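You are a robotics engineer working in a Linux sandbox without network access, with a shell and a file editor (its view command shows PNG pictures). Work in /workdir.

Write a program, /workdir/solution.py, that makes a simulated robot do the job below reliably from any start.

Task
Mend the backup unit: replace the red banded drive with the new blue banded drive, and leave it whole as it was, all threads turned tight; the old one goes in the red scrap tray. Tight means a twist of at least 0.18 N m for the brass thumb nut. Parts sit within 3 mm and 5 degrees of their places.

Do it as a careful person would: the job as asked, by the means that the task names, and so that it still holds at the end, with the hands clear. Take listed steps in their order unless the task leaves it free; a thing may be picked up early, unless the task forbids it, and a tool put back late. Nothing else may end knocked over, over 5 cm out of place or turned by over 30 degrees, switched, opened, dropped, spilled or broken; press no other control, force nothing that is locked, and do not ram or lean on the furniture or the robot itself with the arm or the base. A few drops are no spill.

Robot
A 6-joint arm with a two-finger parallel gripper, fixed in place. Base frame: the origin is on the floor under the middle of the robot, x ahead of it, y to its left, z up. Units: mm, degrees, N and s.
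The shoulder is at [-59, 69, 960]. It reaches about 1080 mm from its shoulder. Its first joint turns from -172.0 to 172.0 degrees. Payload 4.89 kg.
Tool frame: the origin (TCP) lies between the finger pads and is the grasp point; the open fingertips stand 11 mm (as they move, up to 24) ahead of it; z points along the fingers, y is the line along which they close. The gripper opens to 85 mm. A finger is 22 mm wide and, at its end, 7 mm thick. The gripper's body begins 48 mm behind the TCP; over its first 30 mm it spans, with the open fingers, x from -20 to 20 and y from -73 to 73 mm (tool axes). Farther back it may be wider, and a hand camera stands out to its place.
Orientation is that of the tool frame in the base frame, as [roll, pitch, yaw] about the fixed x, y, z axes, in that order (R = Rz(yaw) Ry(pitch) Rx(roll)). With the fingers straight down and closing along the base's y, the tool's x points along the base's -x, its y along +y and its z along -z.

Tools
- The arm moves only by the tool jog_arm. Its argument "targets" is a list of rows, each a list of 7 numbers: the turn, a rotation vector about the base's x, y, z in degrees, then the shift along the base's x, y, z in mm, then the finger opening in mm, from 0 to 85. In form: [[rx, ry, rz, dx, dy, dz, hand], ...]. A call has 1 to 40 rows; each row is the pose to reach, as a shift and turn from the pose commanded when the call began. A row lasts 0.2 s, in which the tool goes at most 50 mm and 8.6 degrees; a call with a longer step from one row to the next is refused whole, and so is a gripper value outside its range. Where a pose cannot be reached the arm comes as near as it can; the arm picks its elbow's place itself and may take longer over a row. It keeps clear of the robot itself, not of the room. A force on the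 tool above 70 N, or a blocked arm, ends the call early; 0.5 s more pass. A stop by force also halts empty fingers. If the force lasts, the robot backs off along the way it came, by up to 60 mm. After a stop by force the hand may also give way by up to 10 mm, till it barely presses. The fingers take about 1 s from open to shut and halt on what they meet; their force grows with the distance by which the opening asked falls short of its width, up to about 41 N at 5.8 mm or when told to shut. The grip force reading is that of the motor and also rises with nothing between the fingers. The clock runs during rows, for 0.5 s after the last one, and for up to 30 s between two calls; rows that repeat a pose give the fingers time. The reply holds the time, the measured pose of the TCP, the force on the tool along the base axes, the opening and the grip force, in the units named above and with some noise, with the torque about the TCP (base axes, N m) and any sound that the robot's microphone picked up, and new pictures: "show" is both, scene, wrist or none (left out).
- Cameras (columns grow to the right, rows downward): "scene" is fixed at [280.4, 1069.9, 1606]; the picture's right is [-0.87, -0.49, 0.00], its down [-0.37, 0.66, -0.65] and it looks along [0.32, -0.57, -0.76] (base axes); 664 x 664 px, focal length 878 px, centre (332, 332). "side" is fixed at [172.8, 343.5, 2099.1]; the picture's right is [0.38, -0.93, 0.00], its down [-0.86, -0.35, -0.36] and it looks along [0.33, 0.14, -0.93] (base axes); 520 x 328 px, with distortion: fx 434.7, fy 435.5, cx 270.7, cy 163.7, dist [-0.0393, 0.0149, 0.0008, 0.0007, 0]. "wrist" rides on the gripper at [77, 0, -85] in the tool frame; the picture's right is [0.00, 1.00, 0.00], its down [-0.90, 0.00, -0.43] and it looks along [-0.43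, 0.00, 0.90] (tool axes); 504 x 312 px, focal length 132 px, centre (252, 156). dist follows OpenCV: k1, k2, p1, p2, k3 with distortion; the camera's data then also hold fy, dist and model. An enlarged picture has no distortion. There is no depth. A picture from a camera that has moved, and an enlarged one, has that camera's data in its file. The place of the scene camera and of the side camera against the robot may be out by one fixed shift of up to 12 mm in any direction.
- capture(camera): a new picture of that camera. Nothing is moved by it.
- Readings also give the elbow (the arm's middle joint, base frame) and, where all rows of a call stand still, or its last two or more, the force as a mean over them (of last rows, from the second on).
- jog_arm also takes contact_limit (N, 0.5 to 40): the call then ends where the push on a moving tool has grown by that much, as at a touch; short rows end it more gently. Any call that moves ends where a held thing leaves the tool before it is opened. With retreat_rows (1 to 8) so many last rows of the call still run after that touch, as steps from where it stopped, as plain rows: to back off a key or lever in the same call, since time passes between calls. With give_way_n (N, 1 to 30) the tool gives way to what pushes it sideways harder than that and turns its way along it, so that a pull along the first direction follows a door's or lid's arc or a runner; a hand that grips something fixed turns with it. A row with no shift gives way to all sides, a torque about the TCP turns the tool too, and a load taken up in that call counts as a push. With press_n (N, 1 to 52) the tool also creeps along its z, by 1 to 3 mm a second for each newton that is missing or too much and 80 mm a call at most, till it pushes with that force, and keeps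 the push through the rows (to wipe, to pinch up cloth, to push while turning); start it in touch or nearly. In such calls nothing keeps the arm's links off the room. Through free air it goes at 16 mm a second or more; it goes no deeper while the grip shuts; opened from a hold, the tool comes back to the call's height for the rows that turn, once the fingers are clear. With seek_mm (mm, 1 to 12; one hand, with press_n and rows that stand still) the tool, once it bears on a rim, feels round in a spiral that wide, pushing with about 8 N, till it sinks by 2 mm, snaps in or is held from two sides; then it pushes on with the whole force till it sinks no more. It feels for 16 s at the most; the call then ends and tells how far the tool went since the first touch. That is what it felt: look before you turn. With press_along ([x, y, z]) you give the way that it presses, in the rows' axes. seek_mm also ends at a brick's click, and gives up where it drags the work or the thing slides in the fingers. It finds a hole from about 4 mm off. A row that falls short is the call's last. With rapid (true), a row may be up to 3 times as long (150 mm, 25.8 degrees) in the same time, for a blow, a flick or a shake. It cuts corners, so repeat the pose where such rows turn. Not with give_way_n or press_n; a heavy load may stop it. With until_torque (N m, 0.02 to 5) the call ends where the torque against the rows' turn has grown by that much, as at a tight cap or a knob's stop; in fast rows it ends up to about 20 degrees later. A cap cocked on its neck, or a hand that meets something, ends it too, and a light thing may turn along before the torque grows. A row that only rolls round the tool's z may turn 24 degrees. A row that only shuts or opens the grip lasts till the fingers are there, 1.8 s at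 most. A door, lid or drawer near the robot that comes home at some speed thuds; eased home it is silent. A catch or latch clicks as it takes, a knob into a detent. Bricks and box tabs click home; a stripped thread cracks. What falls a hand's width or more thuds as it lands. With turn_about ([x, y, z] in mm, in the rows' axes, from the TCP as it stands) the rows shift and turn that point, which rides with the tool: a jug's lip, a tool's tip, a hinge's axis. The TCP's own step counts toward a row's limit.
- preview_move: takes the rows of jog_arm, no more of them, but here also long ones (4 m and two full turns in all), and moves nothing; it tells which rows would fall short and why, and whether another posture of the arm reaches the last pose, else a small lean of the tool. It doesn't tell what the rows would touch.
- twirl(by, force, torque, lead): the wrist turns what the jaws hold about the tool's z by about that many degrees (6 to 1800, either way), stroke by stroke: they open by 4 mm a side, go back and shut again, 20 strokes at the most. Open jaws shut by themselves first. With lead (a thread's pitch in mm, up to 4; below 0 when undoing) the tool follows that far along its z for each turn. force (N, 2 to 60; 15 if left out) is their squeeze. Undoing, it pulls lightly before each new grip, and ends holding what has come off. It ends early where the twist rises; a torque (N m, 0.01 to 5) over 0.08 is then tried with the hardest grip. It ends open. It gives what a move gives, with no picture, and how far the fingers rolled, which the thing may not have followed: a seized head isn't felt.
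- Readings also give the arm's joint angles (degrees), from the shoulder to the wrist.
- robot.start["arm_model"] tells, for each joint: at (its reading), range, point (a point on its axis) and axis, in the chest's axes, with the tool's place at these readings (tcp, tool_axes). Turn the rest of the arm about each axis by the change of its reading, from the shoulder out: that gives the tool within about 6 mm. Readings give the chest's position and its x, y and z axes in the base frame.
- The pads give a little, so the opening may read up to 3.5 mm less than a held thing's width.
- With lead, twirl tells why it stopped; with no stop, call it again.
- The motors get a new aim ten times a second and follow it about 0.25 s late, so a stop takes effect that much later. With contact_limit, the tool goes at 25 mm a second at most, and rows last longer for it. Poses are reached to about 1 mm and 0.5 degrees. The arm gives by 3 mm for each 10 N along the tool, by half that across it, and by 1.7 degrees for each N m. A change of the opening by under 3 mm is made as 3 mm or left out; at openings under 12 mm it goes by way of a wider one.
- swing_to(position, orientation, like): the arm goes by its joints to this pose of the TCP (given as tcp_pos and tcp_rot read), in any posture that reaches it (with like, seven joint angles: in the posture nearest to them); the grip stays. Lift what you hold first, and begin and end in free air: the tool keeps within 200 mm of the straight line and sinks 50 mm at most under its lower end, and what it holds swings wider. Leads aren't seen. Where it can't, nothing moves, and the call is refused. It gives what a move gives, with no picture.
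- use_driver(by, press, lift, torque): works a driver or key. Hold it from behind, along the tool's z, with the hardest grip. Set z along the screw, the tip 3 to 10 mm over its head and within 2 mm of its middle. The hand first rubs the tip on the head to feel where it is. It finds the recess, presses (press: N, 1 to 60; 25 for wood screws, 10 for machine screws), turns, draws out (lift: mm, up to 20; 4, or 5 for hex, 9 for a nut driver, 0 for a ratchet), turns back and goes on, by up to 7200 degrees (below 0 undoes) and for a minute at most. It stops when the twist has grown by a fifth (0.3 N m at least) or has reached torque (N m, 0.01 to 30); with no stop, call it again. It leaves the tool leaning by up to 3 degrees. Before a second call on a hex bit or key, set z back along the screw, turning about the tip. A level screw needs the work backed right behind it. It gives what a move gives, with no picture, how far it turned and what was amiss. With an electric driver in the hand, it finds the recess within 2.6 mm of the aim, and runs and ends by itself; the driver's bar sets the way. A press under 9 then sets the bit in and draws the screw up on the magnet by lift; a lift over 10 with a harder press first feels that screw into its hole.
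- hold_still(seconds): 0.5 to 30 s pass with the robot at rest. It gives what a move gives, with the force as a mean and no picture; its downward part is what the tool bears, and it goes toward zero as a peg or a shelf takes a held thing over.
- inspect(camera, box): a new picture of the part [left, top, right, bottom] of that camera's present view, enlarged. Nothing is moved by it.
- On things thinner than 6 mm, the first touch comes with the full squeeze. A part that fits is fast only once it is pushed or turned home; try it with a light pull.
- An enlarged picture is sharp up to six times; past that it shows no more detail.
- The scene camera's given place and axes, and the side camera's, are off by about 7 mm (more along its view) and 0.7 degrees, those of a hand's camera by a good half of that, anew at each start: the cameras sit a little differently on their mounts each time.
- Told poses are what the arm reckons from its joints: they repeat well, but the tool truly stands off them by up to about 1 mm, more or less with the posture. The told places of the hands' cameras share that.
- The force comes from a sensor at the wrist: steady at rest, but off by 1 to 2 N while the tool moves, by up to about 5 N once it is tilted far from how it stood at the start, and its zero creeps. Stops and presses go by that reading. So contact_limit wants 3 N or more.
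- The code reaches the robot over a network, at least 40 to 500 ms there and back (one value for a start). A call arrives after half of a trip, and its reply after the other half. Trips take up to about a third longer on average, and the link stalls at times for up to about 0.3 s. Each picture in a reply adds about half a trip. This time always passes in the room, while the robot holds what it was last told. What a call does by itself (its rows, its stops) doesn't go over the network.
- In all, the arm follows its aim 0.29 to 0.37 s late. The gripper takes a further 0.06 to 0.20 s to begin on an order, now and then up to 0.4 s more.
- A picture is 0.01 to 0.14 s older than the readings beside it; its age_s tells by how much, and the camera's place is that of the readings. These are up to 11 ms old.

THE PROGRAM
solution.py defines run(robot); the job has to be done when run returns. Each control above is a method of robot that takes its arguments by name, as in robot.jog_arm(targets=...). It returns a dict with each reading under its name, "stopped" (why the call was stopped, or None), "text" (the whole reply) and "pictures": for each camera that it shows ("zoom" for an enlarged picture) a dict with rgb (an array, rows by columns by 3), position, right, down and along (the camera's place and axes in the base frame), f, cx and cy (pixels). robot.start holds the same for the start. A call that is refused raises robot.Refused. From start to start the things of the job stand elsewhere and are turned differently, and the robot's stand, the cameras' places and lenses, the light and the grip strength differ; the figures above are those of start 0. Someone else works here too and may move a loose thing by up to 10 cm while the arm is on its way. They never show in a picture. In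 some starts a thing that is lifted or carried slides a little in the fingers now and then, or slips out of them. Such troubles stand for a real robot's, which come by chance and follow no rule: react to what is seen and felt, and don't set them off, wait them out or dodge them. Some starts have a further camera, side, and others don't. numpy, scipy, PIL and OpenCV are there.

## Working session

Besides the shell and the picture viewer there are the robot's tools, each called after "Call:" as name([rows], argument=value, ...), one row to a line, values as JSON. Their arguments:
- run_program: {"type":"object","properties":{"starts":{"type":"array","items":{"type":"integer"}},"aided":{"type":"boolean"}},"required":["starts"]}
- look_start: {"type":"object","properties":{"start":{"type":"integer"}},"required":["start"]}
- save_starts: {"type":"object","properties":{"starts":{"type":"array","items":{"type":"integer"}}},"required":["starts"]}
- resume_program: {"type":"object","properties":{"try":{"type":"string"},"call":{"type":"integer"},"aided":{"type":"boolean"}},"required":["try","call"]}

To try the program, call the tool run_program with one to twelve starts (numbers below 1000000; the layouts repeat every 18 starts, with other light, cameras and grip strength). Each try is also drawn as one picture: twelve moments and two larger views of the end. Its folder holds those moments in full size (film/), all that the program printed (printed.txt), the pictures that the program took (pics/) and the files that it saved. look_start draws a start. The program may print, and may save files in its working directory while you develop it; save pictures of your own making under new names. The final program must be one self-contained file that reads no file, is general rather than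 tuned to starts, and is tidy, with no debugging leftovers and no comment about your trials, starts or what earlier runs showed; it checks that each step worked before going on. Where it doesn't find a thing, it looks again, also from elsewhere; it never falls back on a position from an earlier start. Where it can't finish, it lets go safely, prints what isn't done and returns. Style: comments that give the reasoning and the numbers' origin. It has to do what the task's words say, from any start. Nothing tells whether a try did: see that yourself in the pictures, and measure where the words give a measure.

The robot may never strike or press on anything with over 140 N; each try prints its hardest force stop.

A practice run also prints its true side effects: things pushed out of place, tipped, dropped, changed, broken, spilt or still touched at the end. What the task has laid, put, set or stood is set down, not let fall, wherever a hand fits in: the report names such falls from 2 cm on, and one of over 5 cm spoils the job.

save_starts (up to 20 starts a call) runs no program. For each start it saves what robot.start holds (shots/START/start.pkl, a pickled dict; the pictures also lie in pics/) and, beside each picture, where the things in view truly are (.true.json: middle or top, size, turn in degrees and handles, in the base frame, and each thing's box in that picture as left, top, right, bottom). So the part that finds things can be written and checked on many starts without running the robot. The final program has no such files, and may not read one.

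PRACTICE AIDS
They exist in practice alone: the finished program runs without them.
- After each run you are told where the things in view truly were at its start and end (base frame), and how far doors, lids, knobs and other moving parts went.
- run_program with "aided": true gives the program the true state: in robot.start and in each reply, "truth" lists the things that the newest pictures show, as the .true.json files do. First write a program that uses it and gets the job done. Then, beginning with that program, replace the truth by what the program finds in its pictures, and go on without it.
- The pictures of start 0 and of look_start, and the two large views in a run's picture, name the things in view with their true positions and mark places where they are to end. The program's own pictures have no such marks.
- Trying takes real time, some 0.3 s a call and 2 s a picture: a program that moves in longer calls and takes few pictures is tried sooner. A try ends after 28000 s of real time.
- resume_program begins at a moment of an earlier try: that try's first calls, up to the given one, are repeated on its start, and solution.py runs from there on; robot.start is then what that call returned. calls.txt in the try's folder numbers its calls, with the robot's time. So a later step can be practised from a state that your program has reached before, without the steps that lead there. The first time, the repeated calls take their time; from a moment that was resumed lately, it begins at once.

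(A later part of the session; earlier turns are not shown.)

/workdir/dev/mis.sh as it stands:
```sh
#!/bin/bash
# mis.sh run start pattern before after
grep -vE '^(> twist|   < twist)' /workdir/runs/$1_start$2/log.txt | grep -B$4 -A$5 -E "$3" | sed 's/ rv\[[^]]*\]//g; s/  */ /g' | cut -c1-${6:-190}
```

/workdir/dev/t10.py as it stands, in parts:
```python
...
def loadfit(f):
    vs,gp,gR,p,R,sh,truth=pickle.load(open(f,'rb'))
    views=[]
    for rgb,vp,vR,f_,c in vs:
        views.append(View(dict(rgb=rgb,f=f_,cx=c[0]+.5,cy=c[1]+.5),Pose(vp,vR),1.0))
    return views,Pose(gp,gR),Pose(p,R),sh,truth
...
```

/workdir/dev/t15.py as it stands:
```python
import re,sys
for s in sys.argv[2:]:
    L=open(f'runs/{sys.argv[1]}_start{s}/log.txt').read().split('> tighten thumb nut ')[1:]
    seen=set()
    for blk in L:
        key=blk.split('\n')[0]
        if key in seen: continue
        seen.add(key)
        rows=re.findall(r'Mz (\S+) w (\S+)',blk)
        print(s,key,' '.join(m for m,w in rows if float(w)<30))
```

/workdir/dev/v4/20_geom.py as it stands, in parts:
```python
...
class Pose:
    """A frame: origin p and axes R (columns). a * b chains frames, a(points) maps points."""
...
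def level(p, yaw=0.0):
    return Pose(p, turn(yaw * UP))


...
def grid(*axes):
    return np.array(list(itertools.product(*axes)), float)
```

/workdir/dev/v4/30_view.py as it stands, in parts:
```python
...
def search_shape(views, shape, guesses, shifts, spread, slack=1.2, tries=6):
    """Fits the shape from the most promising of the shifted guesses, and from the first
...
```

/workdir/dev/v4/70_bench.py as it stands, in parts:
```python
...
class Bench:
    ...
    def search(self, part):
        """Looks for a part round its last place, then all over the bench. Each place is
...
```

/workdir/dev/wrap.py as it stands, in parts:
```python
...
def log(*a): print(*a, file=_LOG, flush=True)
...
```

```bash
cd /workdir; cat src/80_job*; cat dev/wrap.py; cat dev/build.sh
```

```text
# ---------------------------------------------------------------- the job

class Job(Bench):
    """The steps of the repair. Each of them may be begun again after a mishap."""

    fallen_in = 0   # how often the old drive was found in the tray without being laid there

    def survey(self):
        """Finds the unit, calibrates the hand camera on it, and looks over the bench."""
        arm, eyes = self.arm, self.eyes
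        heights = arm.base[2] + vec(-200, 50)  # a bench that this arm can work on
        if not any(self.check_unit(rough, heights) for rough in self.rough_units(heights)):
            self.unit = None
            raise Mishap("the backup unit is not to be found")
        view, tool = eyes.wide(), arm.pose
        self.calibrate()
        view.pose = tool * eyes.mount
        self.mat, self.tray.pose = bare_mat(view, self.unit), self.spot_tray(view)
        self.lid.pose, self.bar.pose = (self.unit.shifted(z * UP) for z in (LID_TOP, BAR_TOP))
        for nut, stud in zip(self.nuts, (STUD, -STUD)):
            nut.pose, nut.threaded = self.unit * Pose([stud, 0, 0]), True
        for drive, slot in zip(self.fitted, SLOTS):
            drive.pose = self.unit * Pose([slot, 0, DRIVE_TOP])
        # The front of the unit is kept open. The lid would be in the hand's way there and
        # goes to the side that is nearer to the robot. The drives share a spot in the lane.
        near = np.sign(self.unit.inv()(arm.base)[0])
        for part, x, y in ((self.lid, 275 * near, 215), (self.nuts[0], 132, 205), (self.nuts[1], -132, 205),
                           (self.bar, 0, 255), (self.old, 0, 150)):
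            self.claim_spot(part, self.unit([x, y, MAT]))
        self.spots[self.new] = self.spots[self.old]
        # The spare stands upright, so its band is as high over the board as the drive is long.
        plan = Plan(view, self.unit.shifted((BOARD + 95) * UP), 450, 2.0)
        bands = [blob[0] for blob in plan.blobs(self.new.mask(plan.rgb), 300) if 55 < blob[1] < 90]
        if bands:
            self.stand = self.new.last = level(bands[0].p + 5 * UP, self.unit.yaw)

    def rough_units(self, heights):
        """Where the unit may be: from the first pictures, then from a sweep of the hand camera."""
        arm = self.arm
        views = [View(picture, told_camera(picture), white_balance(picture["rgb"]))
                 for picture in self.robot.start["pictures"].values()]
        found = list(filter(None, (spot_unit(view, heights) for view in views)))
        yield from sorted(found, key=lambda unit: -sum(np.linalg.norm(unit.p - other.p) < 60 for other in found))
        start = heading(vec(*self.robot.start["tcp_pos"]) - arm.base)
        for way in start + vec(0, -35, -70, -35, 0, 35, 70):
            tool = Pose(arm.base + 520 * bearing(way) + 200 * UP, hand(way + 180))
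            arm.travel(tool, tool.p[2])
            yield from filter(None, [spot_unit(self.eyes.wide(), heights)])

    def check_unit(self, frame, heights):
        """Looks at what may be the unit from two places where the fingers do not hide its nuts.
        A drawing of the unit would seem to shift between them."""
        self.set_unit(frame)
        for offset in ((-60, 40, 0), (0, 120, 0)):
            before = self.unit
            tool = Pose(np.append(before(offset)[:2], heights[1] + 70), hand(before.yaw + 90))
            self.arm.travel(self.arm.within_reach(tool), tool.p[2])
            frame = spot_unit(self.eyes.look(before.p, 130), heights)
            if not frame:
                return False
            self.set_unit(frame)
        return np.linalg.norm((frame.p - before.p)[:2]) < 18

    def set_unit(self, frame):
        self.unit = level(frame.p, frame.yaw + 180 * (frame.R[:, 1] @ (self.arm.base - frame.p) < 0))

    def calibrate(self):
        """Looks at both nuts from all four sides, which shows how the camera sits across the
        tool, and twice leaning, which shows how it sits along it."""
        arm, along, seen = self.arm, self.unit.yaw, []
        for side, lean in ((90, 0), (90, -20), (180, 0), (270, 0), (0, 0), (0, 30)):
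            tool = Pose(self.unit.p + 58 * UP, hand(along + side, lean))
            if not arm.reaches(tool):
                continue
            arm.go(tool)
            for stud in (STUD, -STUD):
                guess = self.unit * Pose([stud, 0, 0])
                view = self.eyes.look(guess.p, 30)
                bore, share = spot_nut(view, guess, 15)
                if share >= 0.7:
                    seen.append((arm.pose, stud, view, view.project(bore), 0.5 if lean else 1))
            if len(seen) >= 2:
                self.unit, miss = self.eyes.calibrate(seen, self.unit)
        if len(seen) < 8 or miss > 1.5:
            raise Mishap("the views of the nuts do not agree")

    def spot_tray(self, view):
        """The scrap tray's rim, or None. A drive that leans on it spoils its patch, so it is
        also sought where it was last seen."""
        plan = Plan(view, self.unit.shifted((BOARD + 26) * UP), 450, 2.0)
        frames = [frame for frame, length, width, _ in plan.blobs(redness(plan.rgb) > 0.3, 8000)
                  if 125 < length < 180 and 100 < width < 150]
        for frame in filter(None, frames + [self.tray.last]):
            guesses = [frame.turned(yaw * UP) for yaw in (0, -4, 4, -8, 8)]
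            pose, share = search_shape([view], tray_shape, guesses, around(16, 4), (5, 5, 0, 0, 0, 4), 3)
            if share > 0.6:
                self.tray.last = pose
                return pose
        return None

    # Taking the unit apart.

    def wrench(self, nut, stud):
        """Brings the open hand over a stud, ready to turn the nut on it."""
        wrench = Wrench(self.arm, nut, self.unit([stud, 0, 0]))
        self.arm.opening = NUT_OPENING
        self.travel(wrench.hover)
        return wrench

    def nut_height(self, nut, stud):
        """How high the nut's top is seen to stand on a stud."""
        shifts = grid((-1, 0, 1), (-1, 0, 1), np.arange(-5, 7.1, 1.0))
        pose = self.eyes.confirm(nut, self.unit * Pose([stud, 0, 3]), (0.4, 0.4, 4, 0, 0, 0), shifts)
        if not pose or pose.p[2] > self.z(THREAD + 3.5):
            nut.pose, nut.last, nut.threaded = None, self.unit * Pose([stud, 0, 0]), False
            raise Mishap("the thumb nut is not on its stud")
        nut.pose, nut.threaded = pose, True
        return np.clip(pose.p[2] - self.z(0), 0, THREAD)

    def remove_nut(self, nut, stud):
        if nut.threaded or np.linalg.norm(self.locate(nut).p - self.unit([stud, 0, 3])) < 8:
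            wrench = self.wrench(nut, stud)
            wrench.enter(self.nut_height(nut, stud) + 1)
            grip = wrench.undo()
            nut.threaded = False
            self.lift(nut, grip)
        else:
            self.take(nut, [])
        self.park()

    def remove(self, part):
        self.take(part, [])
        self.park()

    def find_old_drive(self):
        """Sees which slot holds the red band."""
        self.look_down(self.unit.p, 50, side=0)
        view = self.eyes.look([drive.pose.p for drive in self.fitted], 45)
        band = grid((-2, 0, 2), range(-28, 29, 4), (0,))
        reds = [np.median(redness(view.colours(view.project(drive.pose(band))))) for drive in self.fitted]
        if max(reds) < 0.2:
            raise Mishap("no red banded drive is seen in the unit")
        faulty = self.fitted[np.argmax(reds)]
        self.slot = self.old.pose = faulty.pose
        self.parts.remove(faulty)

    def look_at_tray(self):
        """Finds the tray anew, and returns a view of it."""
        places = self.unit(grid((-220, 220), (0, 150), (0,)))
        for place in ([self.tray.last.p] if self.tray.last else []) + list(places):
            self.look_down(place, 110)
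            view = self.eyes.look(np.append(place[:2], self.z(BOARD)), 130)
            self.tray.pose = self.spot_tray(view)
            if self.tray.pose:
                return view
        raise Mishap("the scrap tray is not to be found")

    def drive_in_tray(self):
        """True if the old drive's grey body, 85 by 70 mm, is seen on the tray's red floor."""
        view, drive = self.look_at_tray(), self.old
        plan = Plan(view, self.tray.pose.shifted(-12 * UP), 72, 1.0)
        grey = redness(plan.rgb) < 0.2
        grey[:15], grey[-15:] = False, False   # the tray is 2 x 15 mm less wide than long
        for body, length, width, _ in plan.blobs(grey, 4000):
            if 75 < length < 110 and 62 < width < 80:
                guesses = [drive.slanted(body.p - 7 * bearing(way) - 10 * UP, [way])[0][0]
                           for way in body.yaw + vec(0, 180)]
                drive.pose = search_shape([view], drive.shape, guesses, around(4, 2), (3, 3, 0, 0, 0, 3))[0]
                return True
        return False

    def scrap_old_drive(self):
        """A drive that has fallen into the tray is laid down anew, if the hand can get at it."""
        self.fallen_in += self.drive_in_tray()
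        if self.fallen_in > 4:
            print("The old drive fell into the tray and is left as it lies.")
            return
        goals = self.old.slanted(self.tray.pose([0, 0, -22]), self.tray.pose.yaw + vec(0, 180))
        self.fetch(self.old, goals)
        self.set_down(goals)
        if not self.drive_in_tray():
            raise Mishap("the old drive does not lie in the tray")

    # Putting it together.

    def fit_new_drive(self):
        """A leaning hand would meet the other drives, so it may let go short of the connector."""
        drive, place = self.new, self.slot
        goals = [goal for short in range(0, 41, 5) for goal in drive.goals(place.shifted(short * UP), short / 2)]
        self.fetch(drive, goals)
        self.arm.heard, drive.free_at = "", self.old.free_at
        target = self.seat(goals, BASE_TOP + 100)
        self.release(Pose(place.p, target.R))
        if not self.press_home(target.p[2] - place.p[2]):
            drive.pose = drive.twins(drive.pose)[1]   # the next attempt turns it round
            raise Mishap("the new drive did not snap home")

    def press_home(self, short):
        """Pushes on the new drive with the shut fingertips until it is heard to snap. Each
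        1.5 mm add about 5 N, and 30 N is the most that such a connector needs."""
        arm = self.arm
        for lean in (0, -15, -30):
            tool = poke(self.new.pose.p, hand(self.unit.yaw + 90, lean))
            above = tool.shifted((short + 15) * UP)
            if arm.reaches(above):
                break
        arm.opening = 0
        self.travel(above)
        rest = arm.force[2]
        arm.feel(tool.shifted(-3 * UP), 5, step=2.5)
        sent = arm.pose
        for _ in range(20):
            if "snap" in arm.heard or arm.force[2] - rest > 32:
                break
            arm.follow([sent.shifted(-1.5 * UP)] * 3, origin=sent)
            sent = sent.shifted(-1.5 * UP)
        arm.follow(line(sent, above, 20), origin=sent)
        return "snap" in arm.heard

    def refit(self, part, top, thickness):
        """Puts the bar or the lid back over the studs, and checks that it lies right down."""
        goals = part.goals(self.unit.shifted(top * UP))
        self.fetch(part, goals)
        target = self.seat(goals, STUD_TIP + thickness)
        self.release(None)
        pose = self.eyes.confirm(part, target, (1, 1, 4, 2, 2, 1), grid((0,), (0,), range(-2, 20, 2)))
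        if not pose or abs(pose.p[2] - target.p[2]) > 3.5 or (target.inv() * pose).tilt > 3.5:
            raise Mishap(f"the {part.name} does not lie in its place")
        part.pose = target

    def refit_nut(self, nut, stud):
        """Sets a nut on its stud and runs it down until it bears."""
        if nut.threaded:   # it stuck on the way down
            self.remove_nut(nut, stud)
        goals = nut.goals(self.unit * Pose([stud, 0, THREAD]))
        self.fetch(nut, goals)
        self.release(self.seat(goals, STUD_TIP + 20))
        wrench = self.wrench(nut, stud)
        height = self.nut_height(nut, stud)
        for _ in range(3):
            wrench.enter(height + 1)
            wrench.run_down()
            wrench.leave()
            height = self.nut_height(nut, stud)
            if height < 2.5:
                return
        raise Mishap("the thumb nut does not go down")

    def tighten(self, nut, stud):
        wrench = self.wrench(nut, stud)
        wrench.enter(1.0)
        wrench.tighten()
        wrench.leave()

    # Order and recovery.

    def steps(self):
        first, second = zip(self.nuts, (STUD, -STUD))
        return [("find the unit", self.survey),
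                ("take off the first nut", self.remove_nut, *first),
                ("take off the second nut", self.remove_nut, *second),
                ("take off the lid", self.remove, self.lid),
                ("take off the clamp bar", self.remove, self.bar),
                ("find the old drive", self.find_old_drive),
                ("lay the old drive in the tray", self.scrap_old_drive),
                ("put in the new drive", self.fit_new_drive),
                ("put back the clamp bar", self.refit, self.bar, BAR_TOP, 10),
                ("put back the lid", self.refit, self.lid, LID_TOP, 3),
                ("put back the first nut", self.refit_nut, *first),
                ("put back the second nut", self.refit_nut, *second),
                ("tighten the second nut", self.tighten, *second),
                ("tighten the first nut", self.tighten, *first)]

    def clear_hand(self, height=45):
        """Sets down what is still held, and takes the open hand up."""
        arm = self.arm
        if arm.load:
            self.park()
        if arm.width > 3:
            arm.grip(min(arm.width + 14, 85))
        if self.unit:
            arm.rise_to(self.z(height))

    def attempt(self, step, *arguments):
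        trouble, self.tried = None, []
        for _ in range(10):
            try:
                if trouble:
                    self.clear_hand()
                return step(*arguments)
            except (Mishap, self.robot.Refused) as mishap:
                print(f"Trying again: {mishap}.")
                trouble = mishap
        raise Unfinished(trouble)

    def withdraw(self):
        """Ends with the hand clear. A part that cannot be parked is lowered where it is."""
        try:
            self.attempt(self.clear_hand, 120)
        except Unfinished:
            if self.arm.load:
                self.arm.feel(self.arm.pose.shifted((self.z(MAT) - self.arm.pose.p[2]) * UP), 5)
                self.release(None)


def run(robot):
    job = Job(robot)
    steps = job.steps()
    for done, (_, *step) in enumerate(steps):
        try:
            job.attempt(*step)
        except Exception as reason:   # whatever it is, the hand has still to let go safely
            print(f"Stopped: {reason}. Not done: {'; '.join(step[0] for step in steps[done:])}.")
            break
    else:
        print("The drive is replaced, the unit is closed and both nuts are tight.")
    try:
        job.withdraw()
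    except (Mishap, robot.Refused) as reason:
        print(f"The hand may not be clear: {reason}.")


# ======== development logging (not part of the final file)
import traceback, pickle, time as _time
_LOG = open('log.txt', 'w')
def log(*a): print(*a, file=_LOG, flush=True)
np.set_printoptions(precision=1, suppress=True, linewidth=200)
_S = dict(n=0, job=None, truth={}, fit=0, calls=0)
def _ps(p):
    if p is None: return 'None'
    return '%s rv%s' % (p.p, turn_vector(p.R))
def _rel(p):
    j = _S['job']
    if p is None: return 'None'
    return '%s yaw %.1f tilt %.1f' % (p.p, p.yaw, p.tilt)
def _draw(view, shape, pose, name):
    img = np.clip(view.rgb, 0, 255).astype(np.uint8)[:, :, ::-1].copy()
    for g in shape(pose.inv()(view.pose.p)):
        for u in view.project(pose(g[0])):
            if 0 <= u[0] < img.shape[1] - 1 and 0 <= u[1] < img.shape[0] - 1: img[int(round(u[1])), int(round(u[0]))] = (0, 255, 0)
    cv2.imwrite(name, img, [cv2.IMWRITE_JPEG_QUALITY, 90])
_note = Arm.note
def note(self, reply):
    try: return _note(self, reply)
    finally:
        if not _S.get('rest') or reply.get('heard'):
            log('  #%d t%.1f' % (_S['calls'], reply['t']), self.pose.p, reply['tcp_rot'], 'F', self.force, 'Mz %.2f' % self.torque[2], 'w', self.width, (reply['stopped'] or '')[:40], reply.get('heard') or '')
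        _S['calls'] += 1
Arm.note = note
_rest = Arm.rest
def rest(self):
    _S['rest'] = 1
    try: _rest(self)
    finally: _S['rest'] = 0
Arm.rest = rest
class _Proxy:
    def __init__(s, r): s._r = r
    def __getattr__(s, n):
        a = getattr(s._r, n)
        if n not in ('inspect', 'capture'): return a
        def f(**k):
            reply = a(**k); _S['calls'] += 1
            _S['truth'] = [t for t in reply.get('truth', []) if 'centre' in t]
            return reply
        return f
def _truth(key):
    return ' | '.join('%s y%s t%s' % (t['centre'], t['yaw'], t['tilt']) for t in _S['truth'] if key.split()[0] in t['name'] and 'goal' not in t['name'])
def _wrapfit(fn, tag):
    def f(views, shape, guess, *a, **k):
        t0 = _time.process_time(); _S['depth'] = _S.get('depth', 0) + 1
        pose, share = fn(views, shape, guess, *a, **k)
        _S['depth'] -= 1
        if _S['depth']: return pose, share
        _S['fit'] += 1
        part = shape if isinstance(shape, Part) else None
        sh = part.shape if part else shape
        g = guess[0] if isinstance(guess, list) else guess
        log('    %s%d share %.2f moved %s rv%s -> %s  (%.1fs)' % (tag, _S['fit'], share, pose.p - g.p, turn_vector(pose.R @ g.R.T), _rel(pose), _time.process_time() - t0))
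        for i, v in enumerate(views): _draw(v, sh, pose, 'f%03d_%d.jpg' % (_S['fit'], i))
        pickle.dump(([(v.rgb.clip(0, 255).astype(np.uint8), v.pose.p, v.pose.R, v.f, v.centre) for v in views], g.p, g.R, pose.p, pose.R, share, _S['truth']), open('f%03d.pkl' % _S['fit'], 'wb'))
        return pose, share
    return f
search_shape = _wrapfit(search_shape, 'fit')
identify = _wrapfit(identify, 'ident')
def _wrapm(cls, name, after=None):
    fn = getattr(cls, name)
    def f(self, *a, **k):
        part = next((x for x in a if isinstance(x, Part)), None) or _S['job'].arm.load
        if name not in ('in_hand', 'confirm', 'choose'): log('>', name, part.name if part else '', [round(float(x), 1) for x in a if isinstance(x, (int, float))])
        try: r = fn(self, *a, **k)
        except (Mishap, Unfinished) as e:
            if not getattr(e, 'logged', 0): log('!!', type(e).__name__, e); e.logged = 1
            raise
        if after: log('   <', name, after(self, part, r))
        return r
    setattr(cls, name, f)
def _ln(t): return '%d@%d' % (round((180 - t.tilt) * np.sign(t.R[2, 0] + 1e-6)), round(heading(t.R[:, 0])))
_wrapm(Eyes, 'in_hand', lambda s, p, r: 'held %s at %s TRUE %s' % (_ps(s.arm.hold.held), _rel(s.arm.load_pose), _truth(p.name)))
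_wrapm(Eyes, 'confirm', lambda s, p, r: '%s TRUE %s' % (_rel(r), _truth(p.name)))
_wrapm(Eyes, 'calibrate', lambda s, p, r: '%s miss %.2f mount %s' % (_rel(r[0]), r[1], _ps(s.told.inv() * s.mount)))
_wrapm(Job, 'choose', lambda s, p, r: r and 'w%d goal %s tool %s' % (r[0].width, _rel(r[1]), _ln(r[0].tool(r[1]))))
_wrapm(Job, 'examine', lambda s, p, r: '%s TRUE %s' % (_rel(r), _truth(p.name)))
for _n in 'touch_down work_in nut_height drive_in_tray press_home'.split(): _wrapm(Job, _n, lambda s, p, r: round(float(r), 2))
for _n in 'survey take drag search lift bring release seat park remove remove_nut find_old_drive scrap_old_drive fit_new_drive refit refit_nut tighten clear_hand'.split(): _wrapm(Job, _n)
for _n in 'undo run_down'.split(): _wrapm(Wrench, _n)
_attempt = Job.attempt
def __attempt(self, *a):
    try: return _attempt(self, *a)
    except Unfinished: raise
    except Exception:
        log(traceback.format_exc()); raise
Job.attempt = __attempt
_init = Job.__init__
def __init(self, robot):
    _S['job'] = self; _init(self, robot)
Job.__init__ = __init
_run = run
def run(robot):
    try: (DEV_RUN or _run)(_Proxy(robot))
    except Exception:
        log(traceback.format_exc()); print(traceback.format_exc()[-120:])
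    log('END')
#!/bin/bash
# build.sh [final | extra.py]
cd /workdir
cat src/*.py > solution.py
if [ "$1" != final ]; then
  echo -e '\n\nDEV_RUN = None' >> solution.py
  [ -n "$1" ] && cat "$1" >> solution.py
  cat dev/wrap.py >> solution.py
fi
python3 -m py_compile solution.py && wc -l solution.py
```

```bash
cd /workdir; cat runs/025_start69/printed.txt; grep -n '!!' runs/025_start69/log.txt; dev/mis.sh 025 69 '!!' 12 3 200 | head -120
```

```text
Trying again: the thumb nut is not on its stud.
Trying again: the thumb nut is not on its stud.
Trying again: the thumb nut is not on its stud.
Trying again: the thumb nut does not come free.
Trying again: the thumb nut does not come free.
The drive is replaced, the unit is closed and both nuts are tight.
42:!! Mishap the thumb nut is not on its stud
59:!! Mishap the thumb nut is not on its stud
440:!! Mishap the thumb nut is not on its stud
471:!! Mishap the thumb nut does not come free
501:!! Mishap the thumb nut does not come free
 #34 t44.7 [614. 654.8 951. ] [179.8, -30.0, 89.5] F [ 0.5 -0.4 0.4] Mz 0.09 w 85.1 
 fit11 share 0.89 moved [ 0.1 -0.1 1.3] -> [614.4 716.7 894.5] yaw 89.9 tilt 0.0 (0.0s)
 fit12 share 0.99 moved [0.3 0.2 0.1] -> [614.5 593.1 893.3] yaw 89.9 tilt 0.0 (0.0s)
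> calibrate []
 < calibrate [614.2 654.9 893.4] yaw 89.8 tilt 0.0 miss 0.11 mount [ 5.4 -2.1 2.3]
 fit13 share 0.85 moved [ 4.4 -4.2 0. ] -> [614.9 449.7 776.4] yaw 88.2 tilt 0.0 (0.1s)
> remove_nut thumb nut [62.0]
 #39 t52.7 [611.3 712.4 935.7] [-180.0, 19.9, -127.7] F [-0.4 -0.8 -0.1] Mz 0.05 w 38.4 
 #40 t54.0 [611. 712.7 934.3] [179.9, 20.0, -127.8] F [-0.4 -0.4 -0.2] Mz 0.04 w 38.4 
> nut_height thumb nut [62.0]
 fit14 share 0.65 moved [ 0.1 0.3 -3.4] -> [614.5 717.2 893. ] yaw 89.8 tilt 0.0 (0.0s)
 < confirm None TRUE [615.0, 716.0, 883.0] y-90.0 t0 | [615.0, 592.0, 883.0] y-90.0 t0
!! Mishap the thumb nut is not on its stud
> clear_hand []
 #43 t56.9 [611. 712.7 934.4] [179.9, 20.0, -127.8] F [-0.5 -0.5 -0.3] Mz 0.04 w 52.5 
 #44 t58.1 [611. 712.9 938.4] [179.9, 20.0, -127.8] F [-0.3 -0.6 -0.6] Mz 0.05 w 52.5 
--
> search thumb nut []
 #45 t60.7 [ 628.6 636.2 1003.3] [-179.8, 0.1, -180.0] F [ 0. -0.5 0. ] Mz 0.02 w 52.5 
 #48 t64.7 [ 565.9 705.9 1003.6] [179.8, -0.1, 179.6] F [-0.7 -0.5 0.2] Mz 0.01 w 52.5 
> examine thumb nut []
 #51 t67.5 [606.6 690.5 964.8] [-179.7, 0.2, -180.0] F [-0.6 0.4 0.2] Mz 0.00 w 52.5 
 #54 t70.6 [665.9 640.5 964.7] [179.9, -0.1, 179.5] F [-0.5 -0.2 0.1] Mz 0.01 w 52.5 
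 ident15 share 0.81 moved [-0.8 -1.1 -1.3] -> [614.2 716.9 893.6] yaw -136.0 tilt 1.9 (1.5s)
 < examine [614.2 716.9 893.6] yaw -136.0 tilt 1.9 TRUE [615.0, 716.0, 883.0] y-90.0 t0 | [615.0, 592.0, 883.0] y-90.0 t0
 #57 t76.2 [610.6 713. 935.4] [179.8, 20.2, -127.7] F [ 0.7 -0.5 -0.8] Mz 0.08 w 38.4 
> nut_height thumb nut [62.0]
 fit16 share 0.65 moved [ 0.1 0.4 -3.5] -> [614.5 717.2 892.9] yaw 89.8 tilt 0.0 (0.0s)
 < confirm None TRUE [615.0, 716.0, 883.0] y-90.0 t0 | [615.0, 592.0, 883.0] y-90.0 t0
!! Mishap the thumb nut is not on its stud
> clear_hand []
 #60 t80.2 [610.2 713.4 935.3] [179.8, 20.2, -127.8] F [ 0.6 -0.4 -0.7] Mz 0.10 w 52.5 
 #61 t81.4 [610.4 713.3 938.3] [179.8, 20.2, -127.8] F [ 0.1 -0.4 -0.5] Mz 0.06 w 52.5 
--
 #341 t694.5 [614.3 715.8 914.5] [-180.0, 5.1, -120.6] F [ 0. 0.7 -0.7] Mz 0.01 w 25.3 
 #342 t695.7 [614.3 715.8 914.3] [180.0, 5.1, -120.1] F [-0.4 0.4 -0.4] Mz 0.00 w 25.3 
> touch_down thumb nut []
 #343 t697.6 [613.3 716.1 906.1] [179.9, 5.0, -120.1] F [0.2 0.7 0.1] Mz 0.01 w 25.3 stopped in row 6: the force on the tool 
 < touch_down -0.49
> release thumb nut []
 #344 t699.0 [613.3 716.1 906.1] [179.9, 5.0, -120.1] F [ 0.4 0.4 -0.1] Mz 0.01 w 33.9 
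 #345 t700.4 [613.5 716. 951.2] [179.9, 5.0, -120.1] F [0.4 0. 0.2] Mz 0.00 w 33.9 
 #346 t702.1 [611.4 712.6 934.6] [179.9, 19.9, -127.7] F [ 0.9 -0.6 0.4] Mz 0.09 w 38.1 
> nut_height thumb nut [62.0]
 fit53 share 0.64 moved [-0.1 0.5 2.5] -> [614.3 717.4 898.9] yaw 89.8 tilt 0.0 (0.0s)
 < confirm None TRUE [615.0, 717.0, 889.0] y-134.0 t0 | [410.0, 523.0, 750.0] y48.0 t0
!! Mishap the thumb nut is not on its stud
> clear_hand []
 #349 t704.9 [611.4 712.6 934.3] [-180.0, 19.9, -127.7] F [ 1.1 -0.5 0.5] Mz 0.10 w 52.0 
 #350 t706.2 [611.7 712.5 938.5] [-180.0, 19.9, -127.7] F [ 0.7 0.3 -0.7] Mz 0.04 w 52.0 
--
 fit56 share 0.92 moved [ 0.3 0.1 -0.3] -> [614.7 717.5 898.4] yaw 88.7 tilt 0.0 (0.0s)
 < confirm [614.7 717.5 898.4] yaw 88.7 tilt 0.0 TRUE [615.0, 717.0, 889.0] y-134.0 t0 | [410.0, 523.0, 750.0] y48.0 t0
 #369 t728.3 [614.2 717.1 928.1] [-179.8, 4.9, -151.3] F [ 0.4 -0.1 0.6] Mz 0.01 w 44.0 
 #370 t730.3 [613.2 715.7 905.6] [179.8, 5.1, -151.3] F [ 0.4 0. -0.3] Mz 0.02 w 44.0 
 #371 t731.9 [612.7 716.3 905.8] [179.8, 5.0, -151.3] F [0.1 0.6 0.1] Mz 0.01 w 25.3 
> lift thumb nut []
 #372 t733.3 [612.7 716.3 905.7] [179.8, 5.0, -151.3] F [-0.1 0.5 0.2] Mz 0.00 w 25.3 stopped in row 3: the force on the tool 
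 #373 t734.7 [612.8 716.3 905.6] [179.9, 5.0, -151.3] F [ 0.9 -0.1 0.4] Mz 0.01 w 25.3 stopped in row 3: the force on the tool 
 #374 t735.7 [612.8 716.3 905.6] [179.9, 5.0, -151.3] F [0.9 0.1 0.6] Mz 0.02 w 25.3 
> release thumb nut []
 #375 t737.2 [612.8 716.3 906.3] [179.9, 5.0, -151.3] F [ 1.2 -0.1 -0.2] Mz 0.01 w 33.9 
 #376 t738.6 [612.3 715.9 950.3] [179.8, 5.0, -151.3] F [0.5 0.9 0. ] Mz 0.00 w 33.9 
!! Mishap the thumb nut does not come free
> clear_hand []
 #377 t739.9 [612.3 715.9 950.3] [179.8, 5.0, -151.3] F [ 0.6 0.8 -0.1] Mz -0.01 w 48.0 
> refit_nut thumb nut [62.0]
--
 fit59 share 0.97 moved [ 0.3 0.2 -0.4] -> [614.3 717.6 898.4] yaw 94.3 tilt 0.0 (0.0s)
 < confirm [614.3 717.6 898.4] yaw 94.3 tilt 0.0 TRUE [615.0, 717.0, 889.0] y-134.0 t0 | [410.0, 523.0, 750.0] y48.0 t0
 #396 t762.3 [613.8 716.1 928.1] [-180.0, 5.1, -116.0] F [1.1 1. 0.2] Mz 0.03 w 44.0 
 #397 t764.1 [613. 716.9 905.7] [180.0, 4.9, -115.5] F [0.6 0. 0.2] Mz 0.01 w 44.0 
 #398 t765.7 [613.8 716.6 906.2] [-179.9, 5.0, -115.5] F [ 2.2 -0.3 0.4] Mz 0.00 w 25.3 
> lift thumb nut []
 #399 t767.2 [613.9 716.7 906.1] [180.0, 4.9, -115.5] F [ 1.7 0.7 -0.4] Mz 0.02 w 25.3 stopped in row 4: the force on the tool 
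 #400 t768.5 [613.6 716.7 906.1] [180.0, 5.0, -115.5] F [ 2.1 1.5 -0.1] Mz 0.00 w 25.3 stopped in row 3: the force on the tool 
 #401 t769.5 [613.6 716.7 906.1] [180.0, 4.9, -115.5] F [ 0.9 0.1 -0.2] Mz 0.00 w 25.3 
> release thumb nut []
 #402 t770.8 [613.5 716.9 906.7] [-179.8, 4.8, -115.5] F [0.9 0.1 0. ] Mz 0.02 w 33.9 
 #403 t772.2 [613.4 716.9 951.4] [-179.8, 4.8, -115.5] F [ 0.7 1.2 -0.7] Mz -0.01 w 33.9 
!! Mishap the thumb nut does not come free
> clear_hand []
 #404 t773.6 [613.4 716.9 951.3] [-179.8, 4.8, -115.5] F [ 0.7 1.2 -0.7] Mz -0.01 w 48.0 
> refit_nut thumb nut [62.0]
```

```bash
cd /workdir; for s in 65 72; do cat runs/025_start$s/printed.txt; dev/mis.sh 025 $s '!!' 6 2 200 | head -40; done; python3 dev/t15.py 025 52 65 66 69 70 72 81 86 88 102 105 112
```

```text
Trying again: the lid slipped out of the fingers.
Trying again: the clamp bar is not where it was.
The drive is replaced, the unit is closed and both nuts are tight.
 fit20 share 0.76 moved [-0.1 0. -0.7] -> [ -0.1 0. -10.1] yaw 0.1 tilt 0.5 (0.2s)
 < in_hand held [ 0.1 0. 26.1] at [563.6 554.2 937.8] yaw 89.7 tilt 0.5 TRUE [564.0, 554.0, 924.0] y-90.0 t0
> park lid []
> bring lid [0.0]
 < choose w14 goal [348.9 278.1 788.3] yaw 90.0 tilt 0.0 tool 0@-90
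 #122 t260.0 [518.9 554.4 975.3] [179.8, 0.1, -90.4] F [ 1.3 0. -0.5] Mz 0.00 w 0.0 stopped in row 4: the held thing left th 
!! Mishap the lid slipped out of the fingers
> clear_hand []
> remove lid []
--
 #251 t490.4 [312.8 554.3 845.2] [-179.9, -0.4, -89.9] F [ 0.5 -0.5 0.7] Mz 0.01 w 36.1 
 fit40 share 0.99 moved [ 0.1 0.2 -0.7] -> [312.8 554.4 749.6] yaw 90.0 tilt 0.0 (0.1s)
 < confirm [312.8 554.4 749.6] yaw 90.0 tilt 0.0 TRUE [313.0, 554.0, 745.0] y-90.0 t0
 #254 t495.1 [312.8 554.6 790. ] [179.7, 0.0, -89.9] F [1. 0.4 0.1] Mz 0.02 w 36.1 
 fit41 share 0.00 moved [0. 0. 0.] -> [312.8 554.4 749.6] yaw 90.0 tilt 0.0 (0.0s)
 < confirm None TRUE [367.0, 573.0, 745.0] y-91.0 t0
!! Mishap the clamp bar is not where it was
> clear_hand []
 #257 t498.2 [312.8 554.6 790.1] [179.8, 0.0, -89.9] F [0.9 0.3 0.1] Mz 0.01 w 49.9 
Trying again: the lid is not where it was.
The drive is replaced, the unit is closed and both nuts are tight.
 < choose w14 goal [614.3 604.3 872.7] yaw 89.7 tilt 0.0 tool 0@-90
 #250 t496.1 [614.2 604. 932.2] [-179.9, -0.2, -90.1] F [0.2 0.7 0. ] Mz 0.00 w 32.0 
 #251 t498.9 [396.8 329.9 931.2] [179.7, 0.3, -90.1] F [0.7 1.3 0.5] Mz 0.00 w 32.0 
 #252 t500.4 [396.3 329.1 853.5] [-179.9, -0.1, -90.1] F [0.4 1. 1.4] Mz 0.01 w 31.6 
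 fit40 share 0.13 moved [0.7 2.1 0.3] -> [397.2 331.8 787.9] yaw 89.8 tilt 0.0 (0.2s)
 < confirm None TRUE [401.0, 246.0, 774.0] y-90.0 t0
!! Mishap the lid is not where it was
> clear_hand []
 #255 t503.3 [396.2 329.1 853.7] [-179.9, -0.1, -90.6] F [0.3 0.9 1.5] Mz 0.03 w 45.6 
52 [-62.0] 0.15 0.18 0.25 0.30 0.35 0.37 0.47
52 [62.0] 0.32 0.39 0.42
65 [-62.0] 0.12 0.19 0.27 0.31 0.35 0.41
65 [62.0] 0.14 0.19 0.22 0.30 0.32 0.42
66 [-62.0] 0.12 0.15 0.19 0.20 0.10 0.32 0.38 0.42
66 [62.0] 0.22 0.28 0.30 0.44 0.49
69 [-62.0] 0.11 0.17 0.20 0.26 0.32 0.36 0.43
69 [62.0] 0.28 0.24 0.19 0.02 0.26 0.36 0.37 0.44 0.49
70 [-62.0] 0.20 0.19 0.29 0.30 0.38 0.32 0.48
70 [62.0] 0.46 0.42
72 [-62.0] 0.16 0.24 0.30 0.36 0.42
72 [62.0] 0.11 0.11 0.20 0.20 0.26 0.33 0.40
81 [-62.0] 0.13 0.17 0.19 0.28 0.34 0.39
81 [62.0] 0.10 0.16 0.20 0.13 0.26 0.28 0.35 0.44
86 [-62.0] 0.14 0.17 0.26 0.32 0.35 0.44
86 [62.0] 0.12 0.14 0.16 0.20 0.24 0.27 0.40 0.45
88 [-62.0] 0.16 0.17 0.25 0.36 0.36 0.42
88 [62.0] 0.43 0.49
102 [-62.0] 0.18 0.14 0.11 0.03 0.22 0.23 0.34 0.12 0.38 0.19 0.47 0.32
102 [62.0] 0.20 0.31 0.36 0.42 0.53
105 [-62.0] 0.24 0.24 0.31 0.37 0.40
105 [62.0] 0.33 0.41 0.37 0.50
112 [-62.0] 0.12 0.15 0.18 0.21 0.28 0.29 0.34 0.40 0.45
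112 [62.0] 0.19 0.17 0.08 0.16 0.28 0.34 0.48
```

```bash
cd /workdir; python3 - <<'E'
import cv2, numpy as np
ims=[cv2.imread(f'runs/025_start69/f{n:03d}_0.jpg') for n in (14,16,53,56)]
print([i.shape for i in ims])
g=np.vstack([np.hstack(ims[:2]),np.hstack(ims[2:])])
cv2.imwrite('/tmp/a.png',g)
E
grep -h -A1 '> nut_height' runs/025*/log.txt | grep share | awk '{print $3}' | sort -n | uniq -c | tr '\n' ' '
```

```text
[(312, 504, 3), (312, 504, 3), (312, 504, 3), (312, 504, 3)]
      1 0.64       2 0.65       1 0.66       2 0.67       2 0.69       1 0.70       2 0.72       1 0.73       1 0.74       3 0.75       2 0.76       1 0.82       1 0.84       1 0.85       1 0.88       2 0.89       5 0.90       5 0.91       5 0.92       6 0.93       5 0.94       5 0.95       3 0.96       3 0.97       8 0.98       4 0.99       2 1.00 
```

View /tmp/a.png

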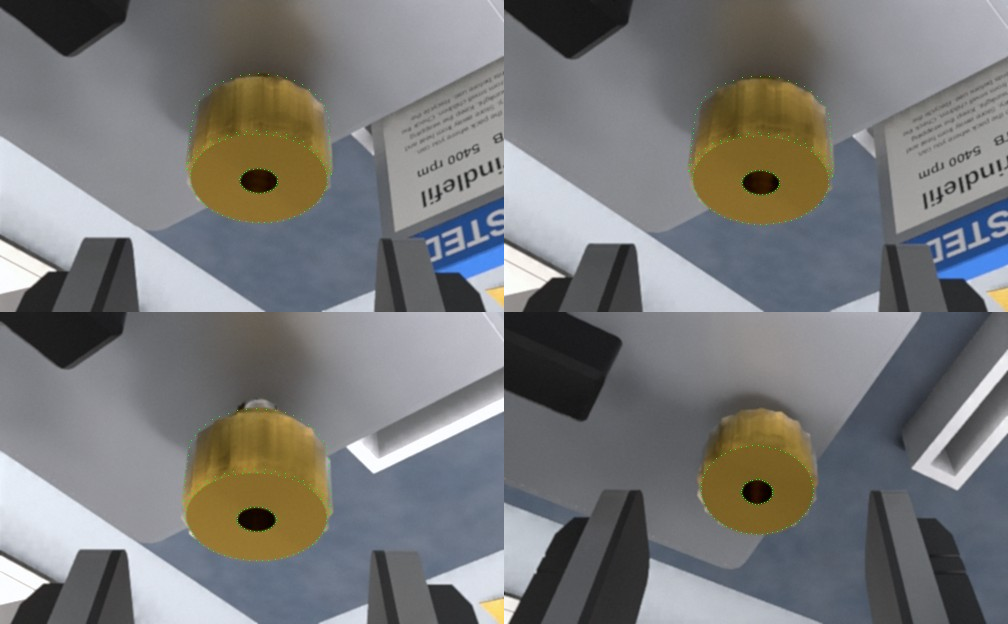

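```bash
cd /workdir; sed -n 501,560p runs/025_start69/log.txt | cut -c1-190; grep -h -A1 '> nut_height' runs/0[12]*/log.txt | grep share | awk '{print $3}' | sort -n | uniq -c | head -20 | tr '\n' ' '; cat dev/t10.py | head -30
```

```text
!! Mishap the thumb nut does not come free
> clear_hand  []
  #404 t773.6 [613.4 716.9 951.3] [-179.8, 4.8, -115.5] F [ 0.7  1.2 -0.7] Mz -0.01 w 48.0  
> refit_nut thumb nut [62.0]
> take thumb nut []
> search thumb nut []
  #405 t776.5 [ 629.6  637.1 1003.1] [179.6, 0.1, 179.8] F [0.4 0.4 0.3] Mz -0.03 w 48.0  
  #408 t779.8 [ 563.4  706.9 1003.1] [-179.8, 0.0, 179.9] F [ 0.9 -0.6 -0.2] Mz 0.00 w 48.0  
> examine thumb nut []
  #411 t782.6 [601.  692.  971.3] [-179.8, 0.0, 179.4] F [ 0.4  0.3 -0.1] Mz -0.01 w 48.0  
  #414 t786.4 [664.2 638.8 971.4] [179.8, 0.4, 179.9] F [ 0.8  0.  -0.2] Mz -0.02 w 48.0  
    ident60 share 0.90 moved [-0.2 -0.5 -2. ] rv[ -0.    0.  -97.3] -> [613.8 717.4 899.3] yaw -97.3 tilt 0.0  (1.4s)
   < examine [613.8 717.4 899.3] yaw -97.3 tilt 0.0 TRUE [614.0, 717.0, 889.0] y-134.0 t0 | [410.0, 523.0, 750.0] y48.0 t0
   < choose w26 goal [614.4 716.9 899.8] yaw 59.8 tilt 0.0 tool 5@60
  #417 t794.0 [614.7 715.9 947.1] [180.0, -5.3, 82.6] F [ 1.  -0.5 -0.2] Mz 0.01 w 44.0  
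    fit61 share 0.91 moved [-0.2 -0.5 -0.3] rv[0. 0. 0.] -> [613.6 717.  899.1] yaw 82.7 tilt 0.0  (0.0s)
   < confirm [613.6 717.  899.1] yaw 82.7 tilt 0.0 TRUE [614.0, 717.0, 889.0] y-134.0 t0 | [410.0, 523.0, 750.0] y48.0 t0
  #420 t797.0 [613.8 715.  931.1] [180.0, -5.3, 82.6] F [ 0.4  0.3 -0.3] Mz 0.00 w 44.0  
    fit62 share 0.95 moved [-0.1 -0.2 -0.5] rv[0. 0. 0.] -> [613.5 716.8 898.6] yaw 82.7 tilt 0.0  (0.0s)
   < confirm [613.5 716.8 898.6] yaw 82.7 tilt 0.0 TRUE [614.0, 717.0, 889.0] y-134.0 t0 | [410.0, 523.0, 750.0] y48.0 t0
  #423 t799.7 [613.  716.  928.4] [180.0, -4.6, 82.6] F [ 0.7 -0.6  0.2] Mz 0.01 w 44.0  
  #424 t801.5 [613.4 714.7 906. ] [-179.9, -5.0, 83.0] F [1.4 0.5 0.1] Mz 0.04 w 44.0  
  #425 t803.0 [613.5 714.7 906.1] [-179.9, -4.9, 83.0] F [1.9 0.6 0.3] Mz 0.03 w 25.6  
> lift thumb nut []
  #426 t804.3 [613.5 714.8 906. ] [-179.9, -4.9, 83.0] F [1.4 0.3 0.3] Mz 0.00 w 25.6 stopped in row 3: the force on the tool  
  #427 t805.9 [613.9 715.2 923.3] [-179.9, -5.0, 83.0] F [ 0.4  0.9 -1.1] Mz -0.01 w 25.6  
    fit63 share 0.92 moved [-0.1 -0.2  0.4] rv[ 0.1  0.3 -0. ] -> [-0.8 -0.2  8.5] yaw -180.0 tilt 0.2  (0.1s)
   < in_hand held [ 1.5 -0.2  7.2] rv[179.7  -0.    7.4] at [613.8 717.3 916. ] yaw 83.0 tilt 0.2 TRUE [614.0, 717.0, 906.0] y-134.0 t0 | [410.0, 523.0, 750.0] y48.0 t0
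> seat thumb nut [12.0]
> bring thumb nut [917.4]
   < choose w26 goal [614.4 716.9 899.8] yaw 59.8 tilt 0.0 tool 5@60
  #430 t809.3 [613.1 715.2 927.3] [-179.8, -5.0, 59.8] F [ 0.6  0.5 -1.2] Mz -0.01 w 25.6  
  #431 t810.3 [613.5 714.5 924. ] [179.8, -4.8, 59.9] F [ 1.3 -0.2 -0.6] Mz 0.01 w 25.6  
    fit64 share 0.95 moved [-0.1 -0.   0.2] rv[-0.   0.5  0. ] -> [-0.9 -0.2  8.7] yaw 180.0 tilt 0.6  (0.1s)
   < in_hand held [ 1.7 -0.2  7. ] rv[179.8  -0.    6.7] at [614.6 716.3 917.2] yaw 59.9 tilt 0.6 TRUE [615.0, 716.0, 907.0] y-157.0 t0 | [410.0, 523.0, 750.0] y48.0 t0
  #434 t813.2 [613.5 714.9 914.6] [-179.5, -4.2, 59.5] F [0.6 0.2 0. ] Mz -0.01 w 25.6  
  #435 t814.4 [613.4 715.  914.5] [-180.0, -4.0, 60.0] F [ 1.1 -0.1 -0.6] Mz -0.01 w 25.6  
> touch_down thumb nut []
  #436 t816.3 [612.7 715.3 906. ] [-179.9, -4.0, 60.0] F [1.1 0.5 0.3] Mz 0.01 w 25.6 stopped in row 6: the force on the tool  
   < touch_down -0.71
> release thumb nut []
  #437 t817.8 [613.3 714.3 905.8] [-179.9, -4.0, 60.0] F [0.8 0.8 0.1] Mz 0.00 w 34.4  
  #438 t819.3 [613.1 715.7 951.7] [-179.9, -4.1, 60.0] F [ 0.9 -0.3 -0.4] Mz -0.01 w 34.4  
  #439 t824.8 [611.2 712.8 935. ] [179.7, 20.0, -128.0] F [ 0.7  0.1 -0.4] Mz 0.05 w 38.4  
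> nut_height thumb nut [62.0]
    fit65 share 0.70 moved [-0.2  0.6  2.5] rv[0. 0. 0.] -> [614.3 717.4 898.9] yaw 89.8 tilt 0.0  (0.0s)
   < confirm [614.3 717.4 898.9] yaw 89.8 tilt 0.0 TRUE [614.0, 717.0, 889.0] y-158.0 t0 | [410.0, 523.0, 750.0] y48.0 t0
   < nut_height 5.52
  #442 t828.3 [611.2 712.6 908.9] [-179.8, 19.8, -127.4] F [ 1.6 -0.1 -0.5] Mz 0.09 w 38.4  
  #443 t829.5 [611.1 712.5 908.7] [179.9, 20.2, -127.9] F [ 0.8  0.6 -0.4] Mz 0.03 w 38.4  
> run_down  []
  #444 t832.6 [617.  713.  908.4] [-179.9, 20.3, -49.9] F [ 1.   1.1 -0.1] Mz 0.06 w 38.4  
  #445 t838.4 [608.9 719.5 908.4] [179.9, 20.3, 154.2] F [0.8 0.1 2. ] Mz 0.07 w 25.3  
  #446 t843.8 [616.8 712.8 907.7] [-180.0, 20.2, -49.8] F [ 1.2  0.3 -0.1] Mz 0.05 w 38.4  
  #447 t849.0 [608.9 719.3 907.8] [180.0, 20.3, 154.2] F [1.2 1.3 2.1] Mz 0.06 w 25.6  
  #448 t854.3 [616.9 713.1 907.9] [-179.9, 20.1, -49.8] F [1.3 0.6 0. ] Mz 0.07 w 37.6  
  #449 t859.7 [609.2 719.6 907.8] [179.9, 20.1, 154.1] F [0.9 0.4 2.5] Mz 0.07 w 25.9  
  #450 t865.0 [617.  712.7 907.7] [-179.9, 20.1, -49.9] F [1.4 1.4 0. ] Mz 0.10 w 37.6  
  #451 t871.0 [608.7 719.5 906.9] [179.9, 20.3, 154.4] F [0.5 0.4 3.7] Mz 0.09 w 25.6  
  #452 t876.1 [617.3 712.7 907.2] [179.8, 20.2, -49.7] F [0.9 0.4 0.3] Mz 0.04 w 37.6  
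      1 0.64       2 0.65       1 0.66       2 0.67       4 0.68       4 0.69       8 0.70       7 0.71      14 0.72      12 0.73      10 0.74       9 0.75       3 0.76       5 0.77       1 0.79       1 0.82       1 0.83       2 0.84       2 0.85       8 0.86 exec(open('/workdir/dev/lib.py').read())
def loadfit(f):
    vs,gp,gR,p,R,sh,truth=pickle.load(open(f,'rb'))
    views=[]
    for rgb,vp,vR,f_,c in vs:
        views.append(View(dict(rgb=rgb,f=f_,cx=c[0]+.5,cy=c[1]+.5),Pose(vp,vR),1.0))
    return views,Pose(gp,gR),Pose(p,R),sh,truth
if __name__=='__main__':
  if len(sys.argv)>1: exec(open('dev/30_view_prev.py').read())
  for n in (22,23,24,25,38,39,40,41,42,43,44,45,46,47):
    views,g,p,sh,truth=loadfit(f'runs/011_start11/f{n:03d}.pkl')
    t=[t for t in truth if 'clamp' in t['name']][0]
    q,s=fit_shape(views,bar_shape,p,(3,3,5,0.5,5,2))
    print(n,'err',q([0,0,-5])-t['centre'],'tilt %.1f true %s share %.2f'%(q.tilt,t['tilt'],s))
```

```bash
cd /workdir; cat dev/lib.py | head -30; cat > dev/t30.py <<'E'
exec(open('/workdir/dev/t10.py').read().split("if __name__")[0])
import glob,re
out=[]
for d in sorted(glob.glob('runs/025_start*')):
    L=open(d+'/log.txt').read().split('\n')
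    unit=[l for l in L if '< calibrate' in l][-1]
    m=re.search(r'\[(.*?)\] yaw (\S+)',unit); U=level([float(x) for x in m.group(1).split()],float(m.group(2)))
    i=[k for k,l in enumerate(L) if l.startswith('> refit_nut')][0]
    # the last fit before the first refit_nut shows the lid with bare studs; in-hand views over the stud too
    n=[int(re.search(r'fit(\d+)',l).group(1)) for l in L[:i] if re.search(r' fit\d+',l)][-1]
    views,g,p,sh,truth=loadfit(f'{d}/f{n:03d}.pkl')
    for stud in (62,-62):
        shifts = grid((-1, 0, 1), (-1, 0, 1), np.arange(-5, 7.1, 1.0))
        q,s=search_shape(views,nut_shape,[U*Pose([stud,0,3])],shifts,(0.4,0.4,4,0,0,0))
        out.append(round(s,2))
print(sorted(out))
E
python3 dev/t30.py
```

```text
import glob, pickle, json, sys
for f in sorted(glob.glob('/workdir/src/*.py')): exec(compile(open(f).read(), f, 'exec'))
np.set_printoptions(precision=2,suppress=True,linewidth=200)
def draw(view, shape, pose, img=None, col=(0,255,0), k=1):
    if img is None: img=cv2.resize(np.clip(view.rgb,0,255).astype(np.uint8)[:,:,::-1],None,fx=k,fy=k,interpolation=cv2.INTER_CUBIC)
    for g in shape(pose.inv()(view.pose.p)):
        for u in view.project(pose(g[0])):
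            u=(u+0.5)*k-0.5
            if 0<=u[0]<img.shape[1]-1 and 0<=u[1]<img.shape[0]-1: img[int(round(u[1])),int(round(u[0]))]=col
    return img
def grid_(ims, cols, path):
    H=max(a.shape[0] for a in ims); W=max(a.shape[1] for a in ims); rows=(len(ims)+cols-1)//cols
    M=np.zeros((rows*H,cols*W,3),np.uint8)
    for i,a in enumerate(ims): M[i//cols*H:i//cols*H+a.shape[0], i%cols*W:i%cols*W+a.shape[1]]=a
    cv2.imwrite(path,M)
def loadpic(path):
    d=json.load(open(path[:-4]+'.json')); d={k:(np.array(v) if isinstance(v,list) else v) for k,v in d.items()}
    d['rgb']=cv2.imread(path)[:,:,::-1].copy(); return d
def searchpics(run, z=1088):
    out=[]
    for f in sorted(glob.glob(f'/workdir/runs/{run}/pics/*_zoom.json')):
        d=json.load(open(f))
        if abs(d['position'][2]-z)<6: out.append(f[:-5]+'.png')
    return out
def mkview(f):
    d=loadpic(f); return View(d,told_camera(d),white_balance(d['rgb']))
def bgr(v): return v.rgb.clip(0,255).astype(np.uint8)[:,:,::-1].copy()
[np.float64(0.19), np.float64(0.2), np.float64(0.22), np.float64(0.23), np.float64(0.23), np.float64(0.24), np.float64(0.24), np.float64(0.25), np.float64(0.26), np.float64(0.27), np.float64(0.28), np.float64(0.28), np.float64(0.29), np.float64(0.29), np.float64(0.3), np.float64(0.3), np.float64(0.3), np.float64(0.31), np.float64(0.31), np.float64(0.31), np.float64(0.33), np.float64(0.33), np.float64(0.37), np.float64(0.4)]
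```

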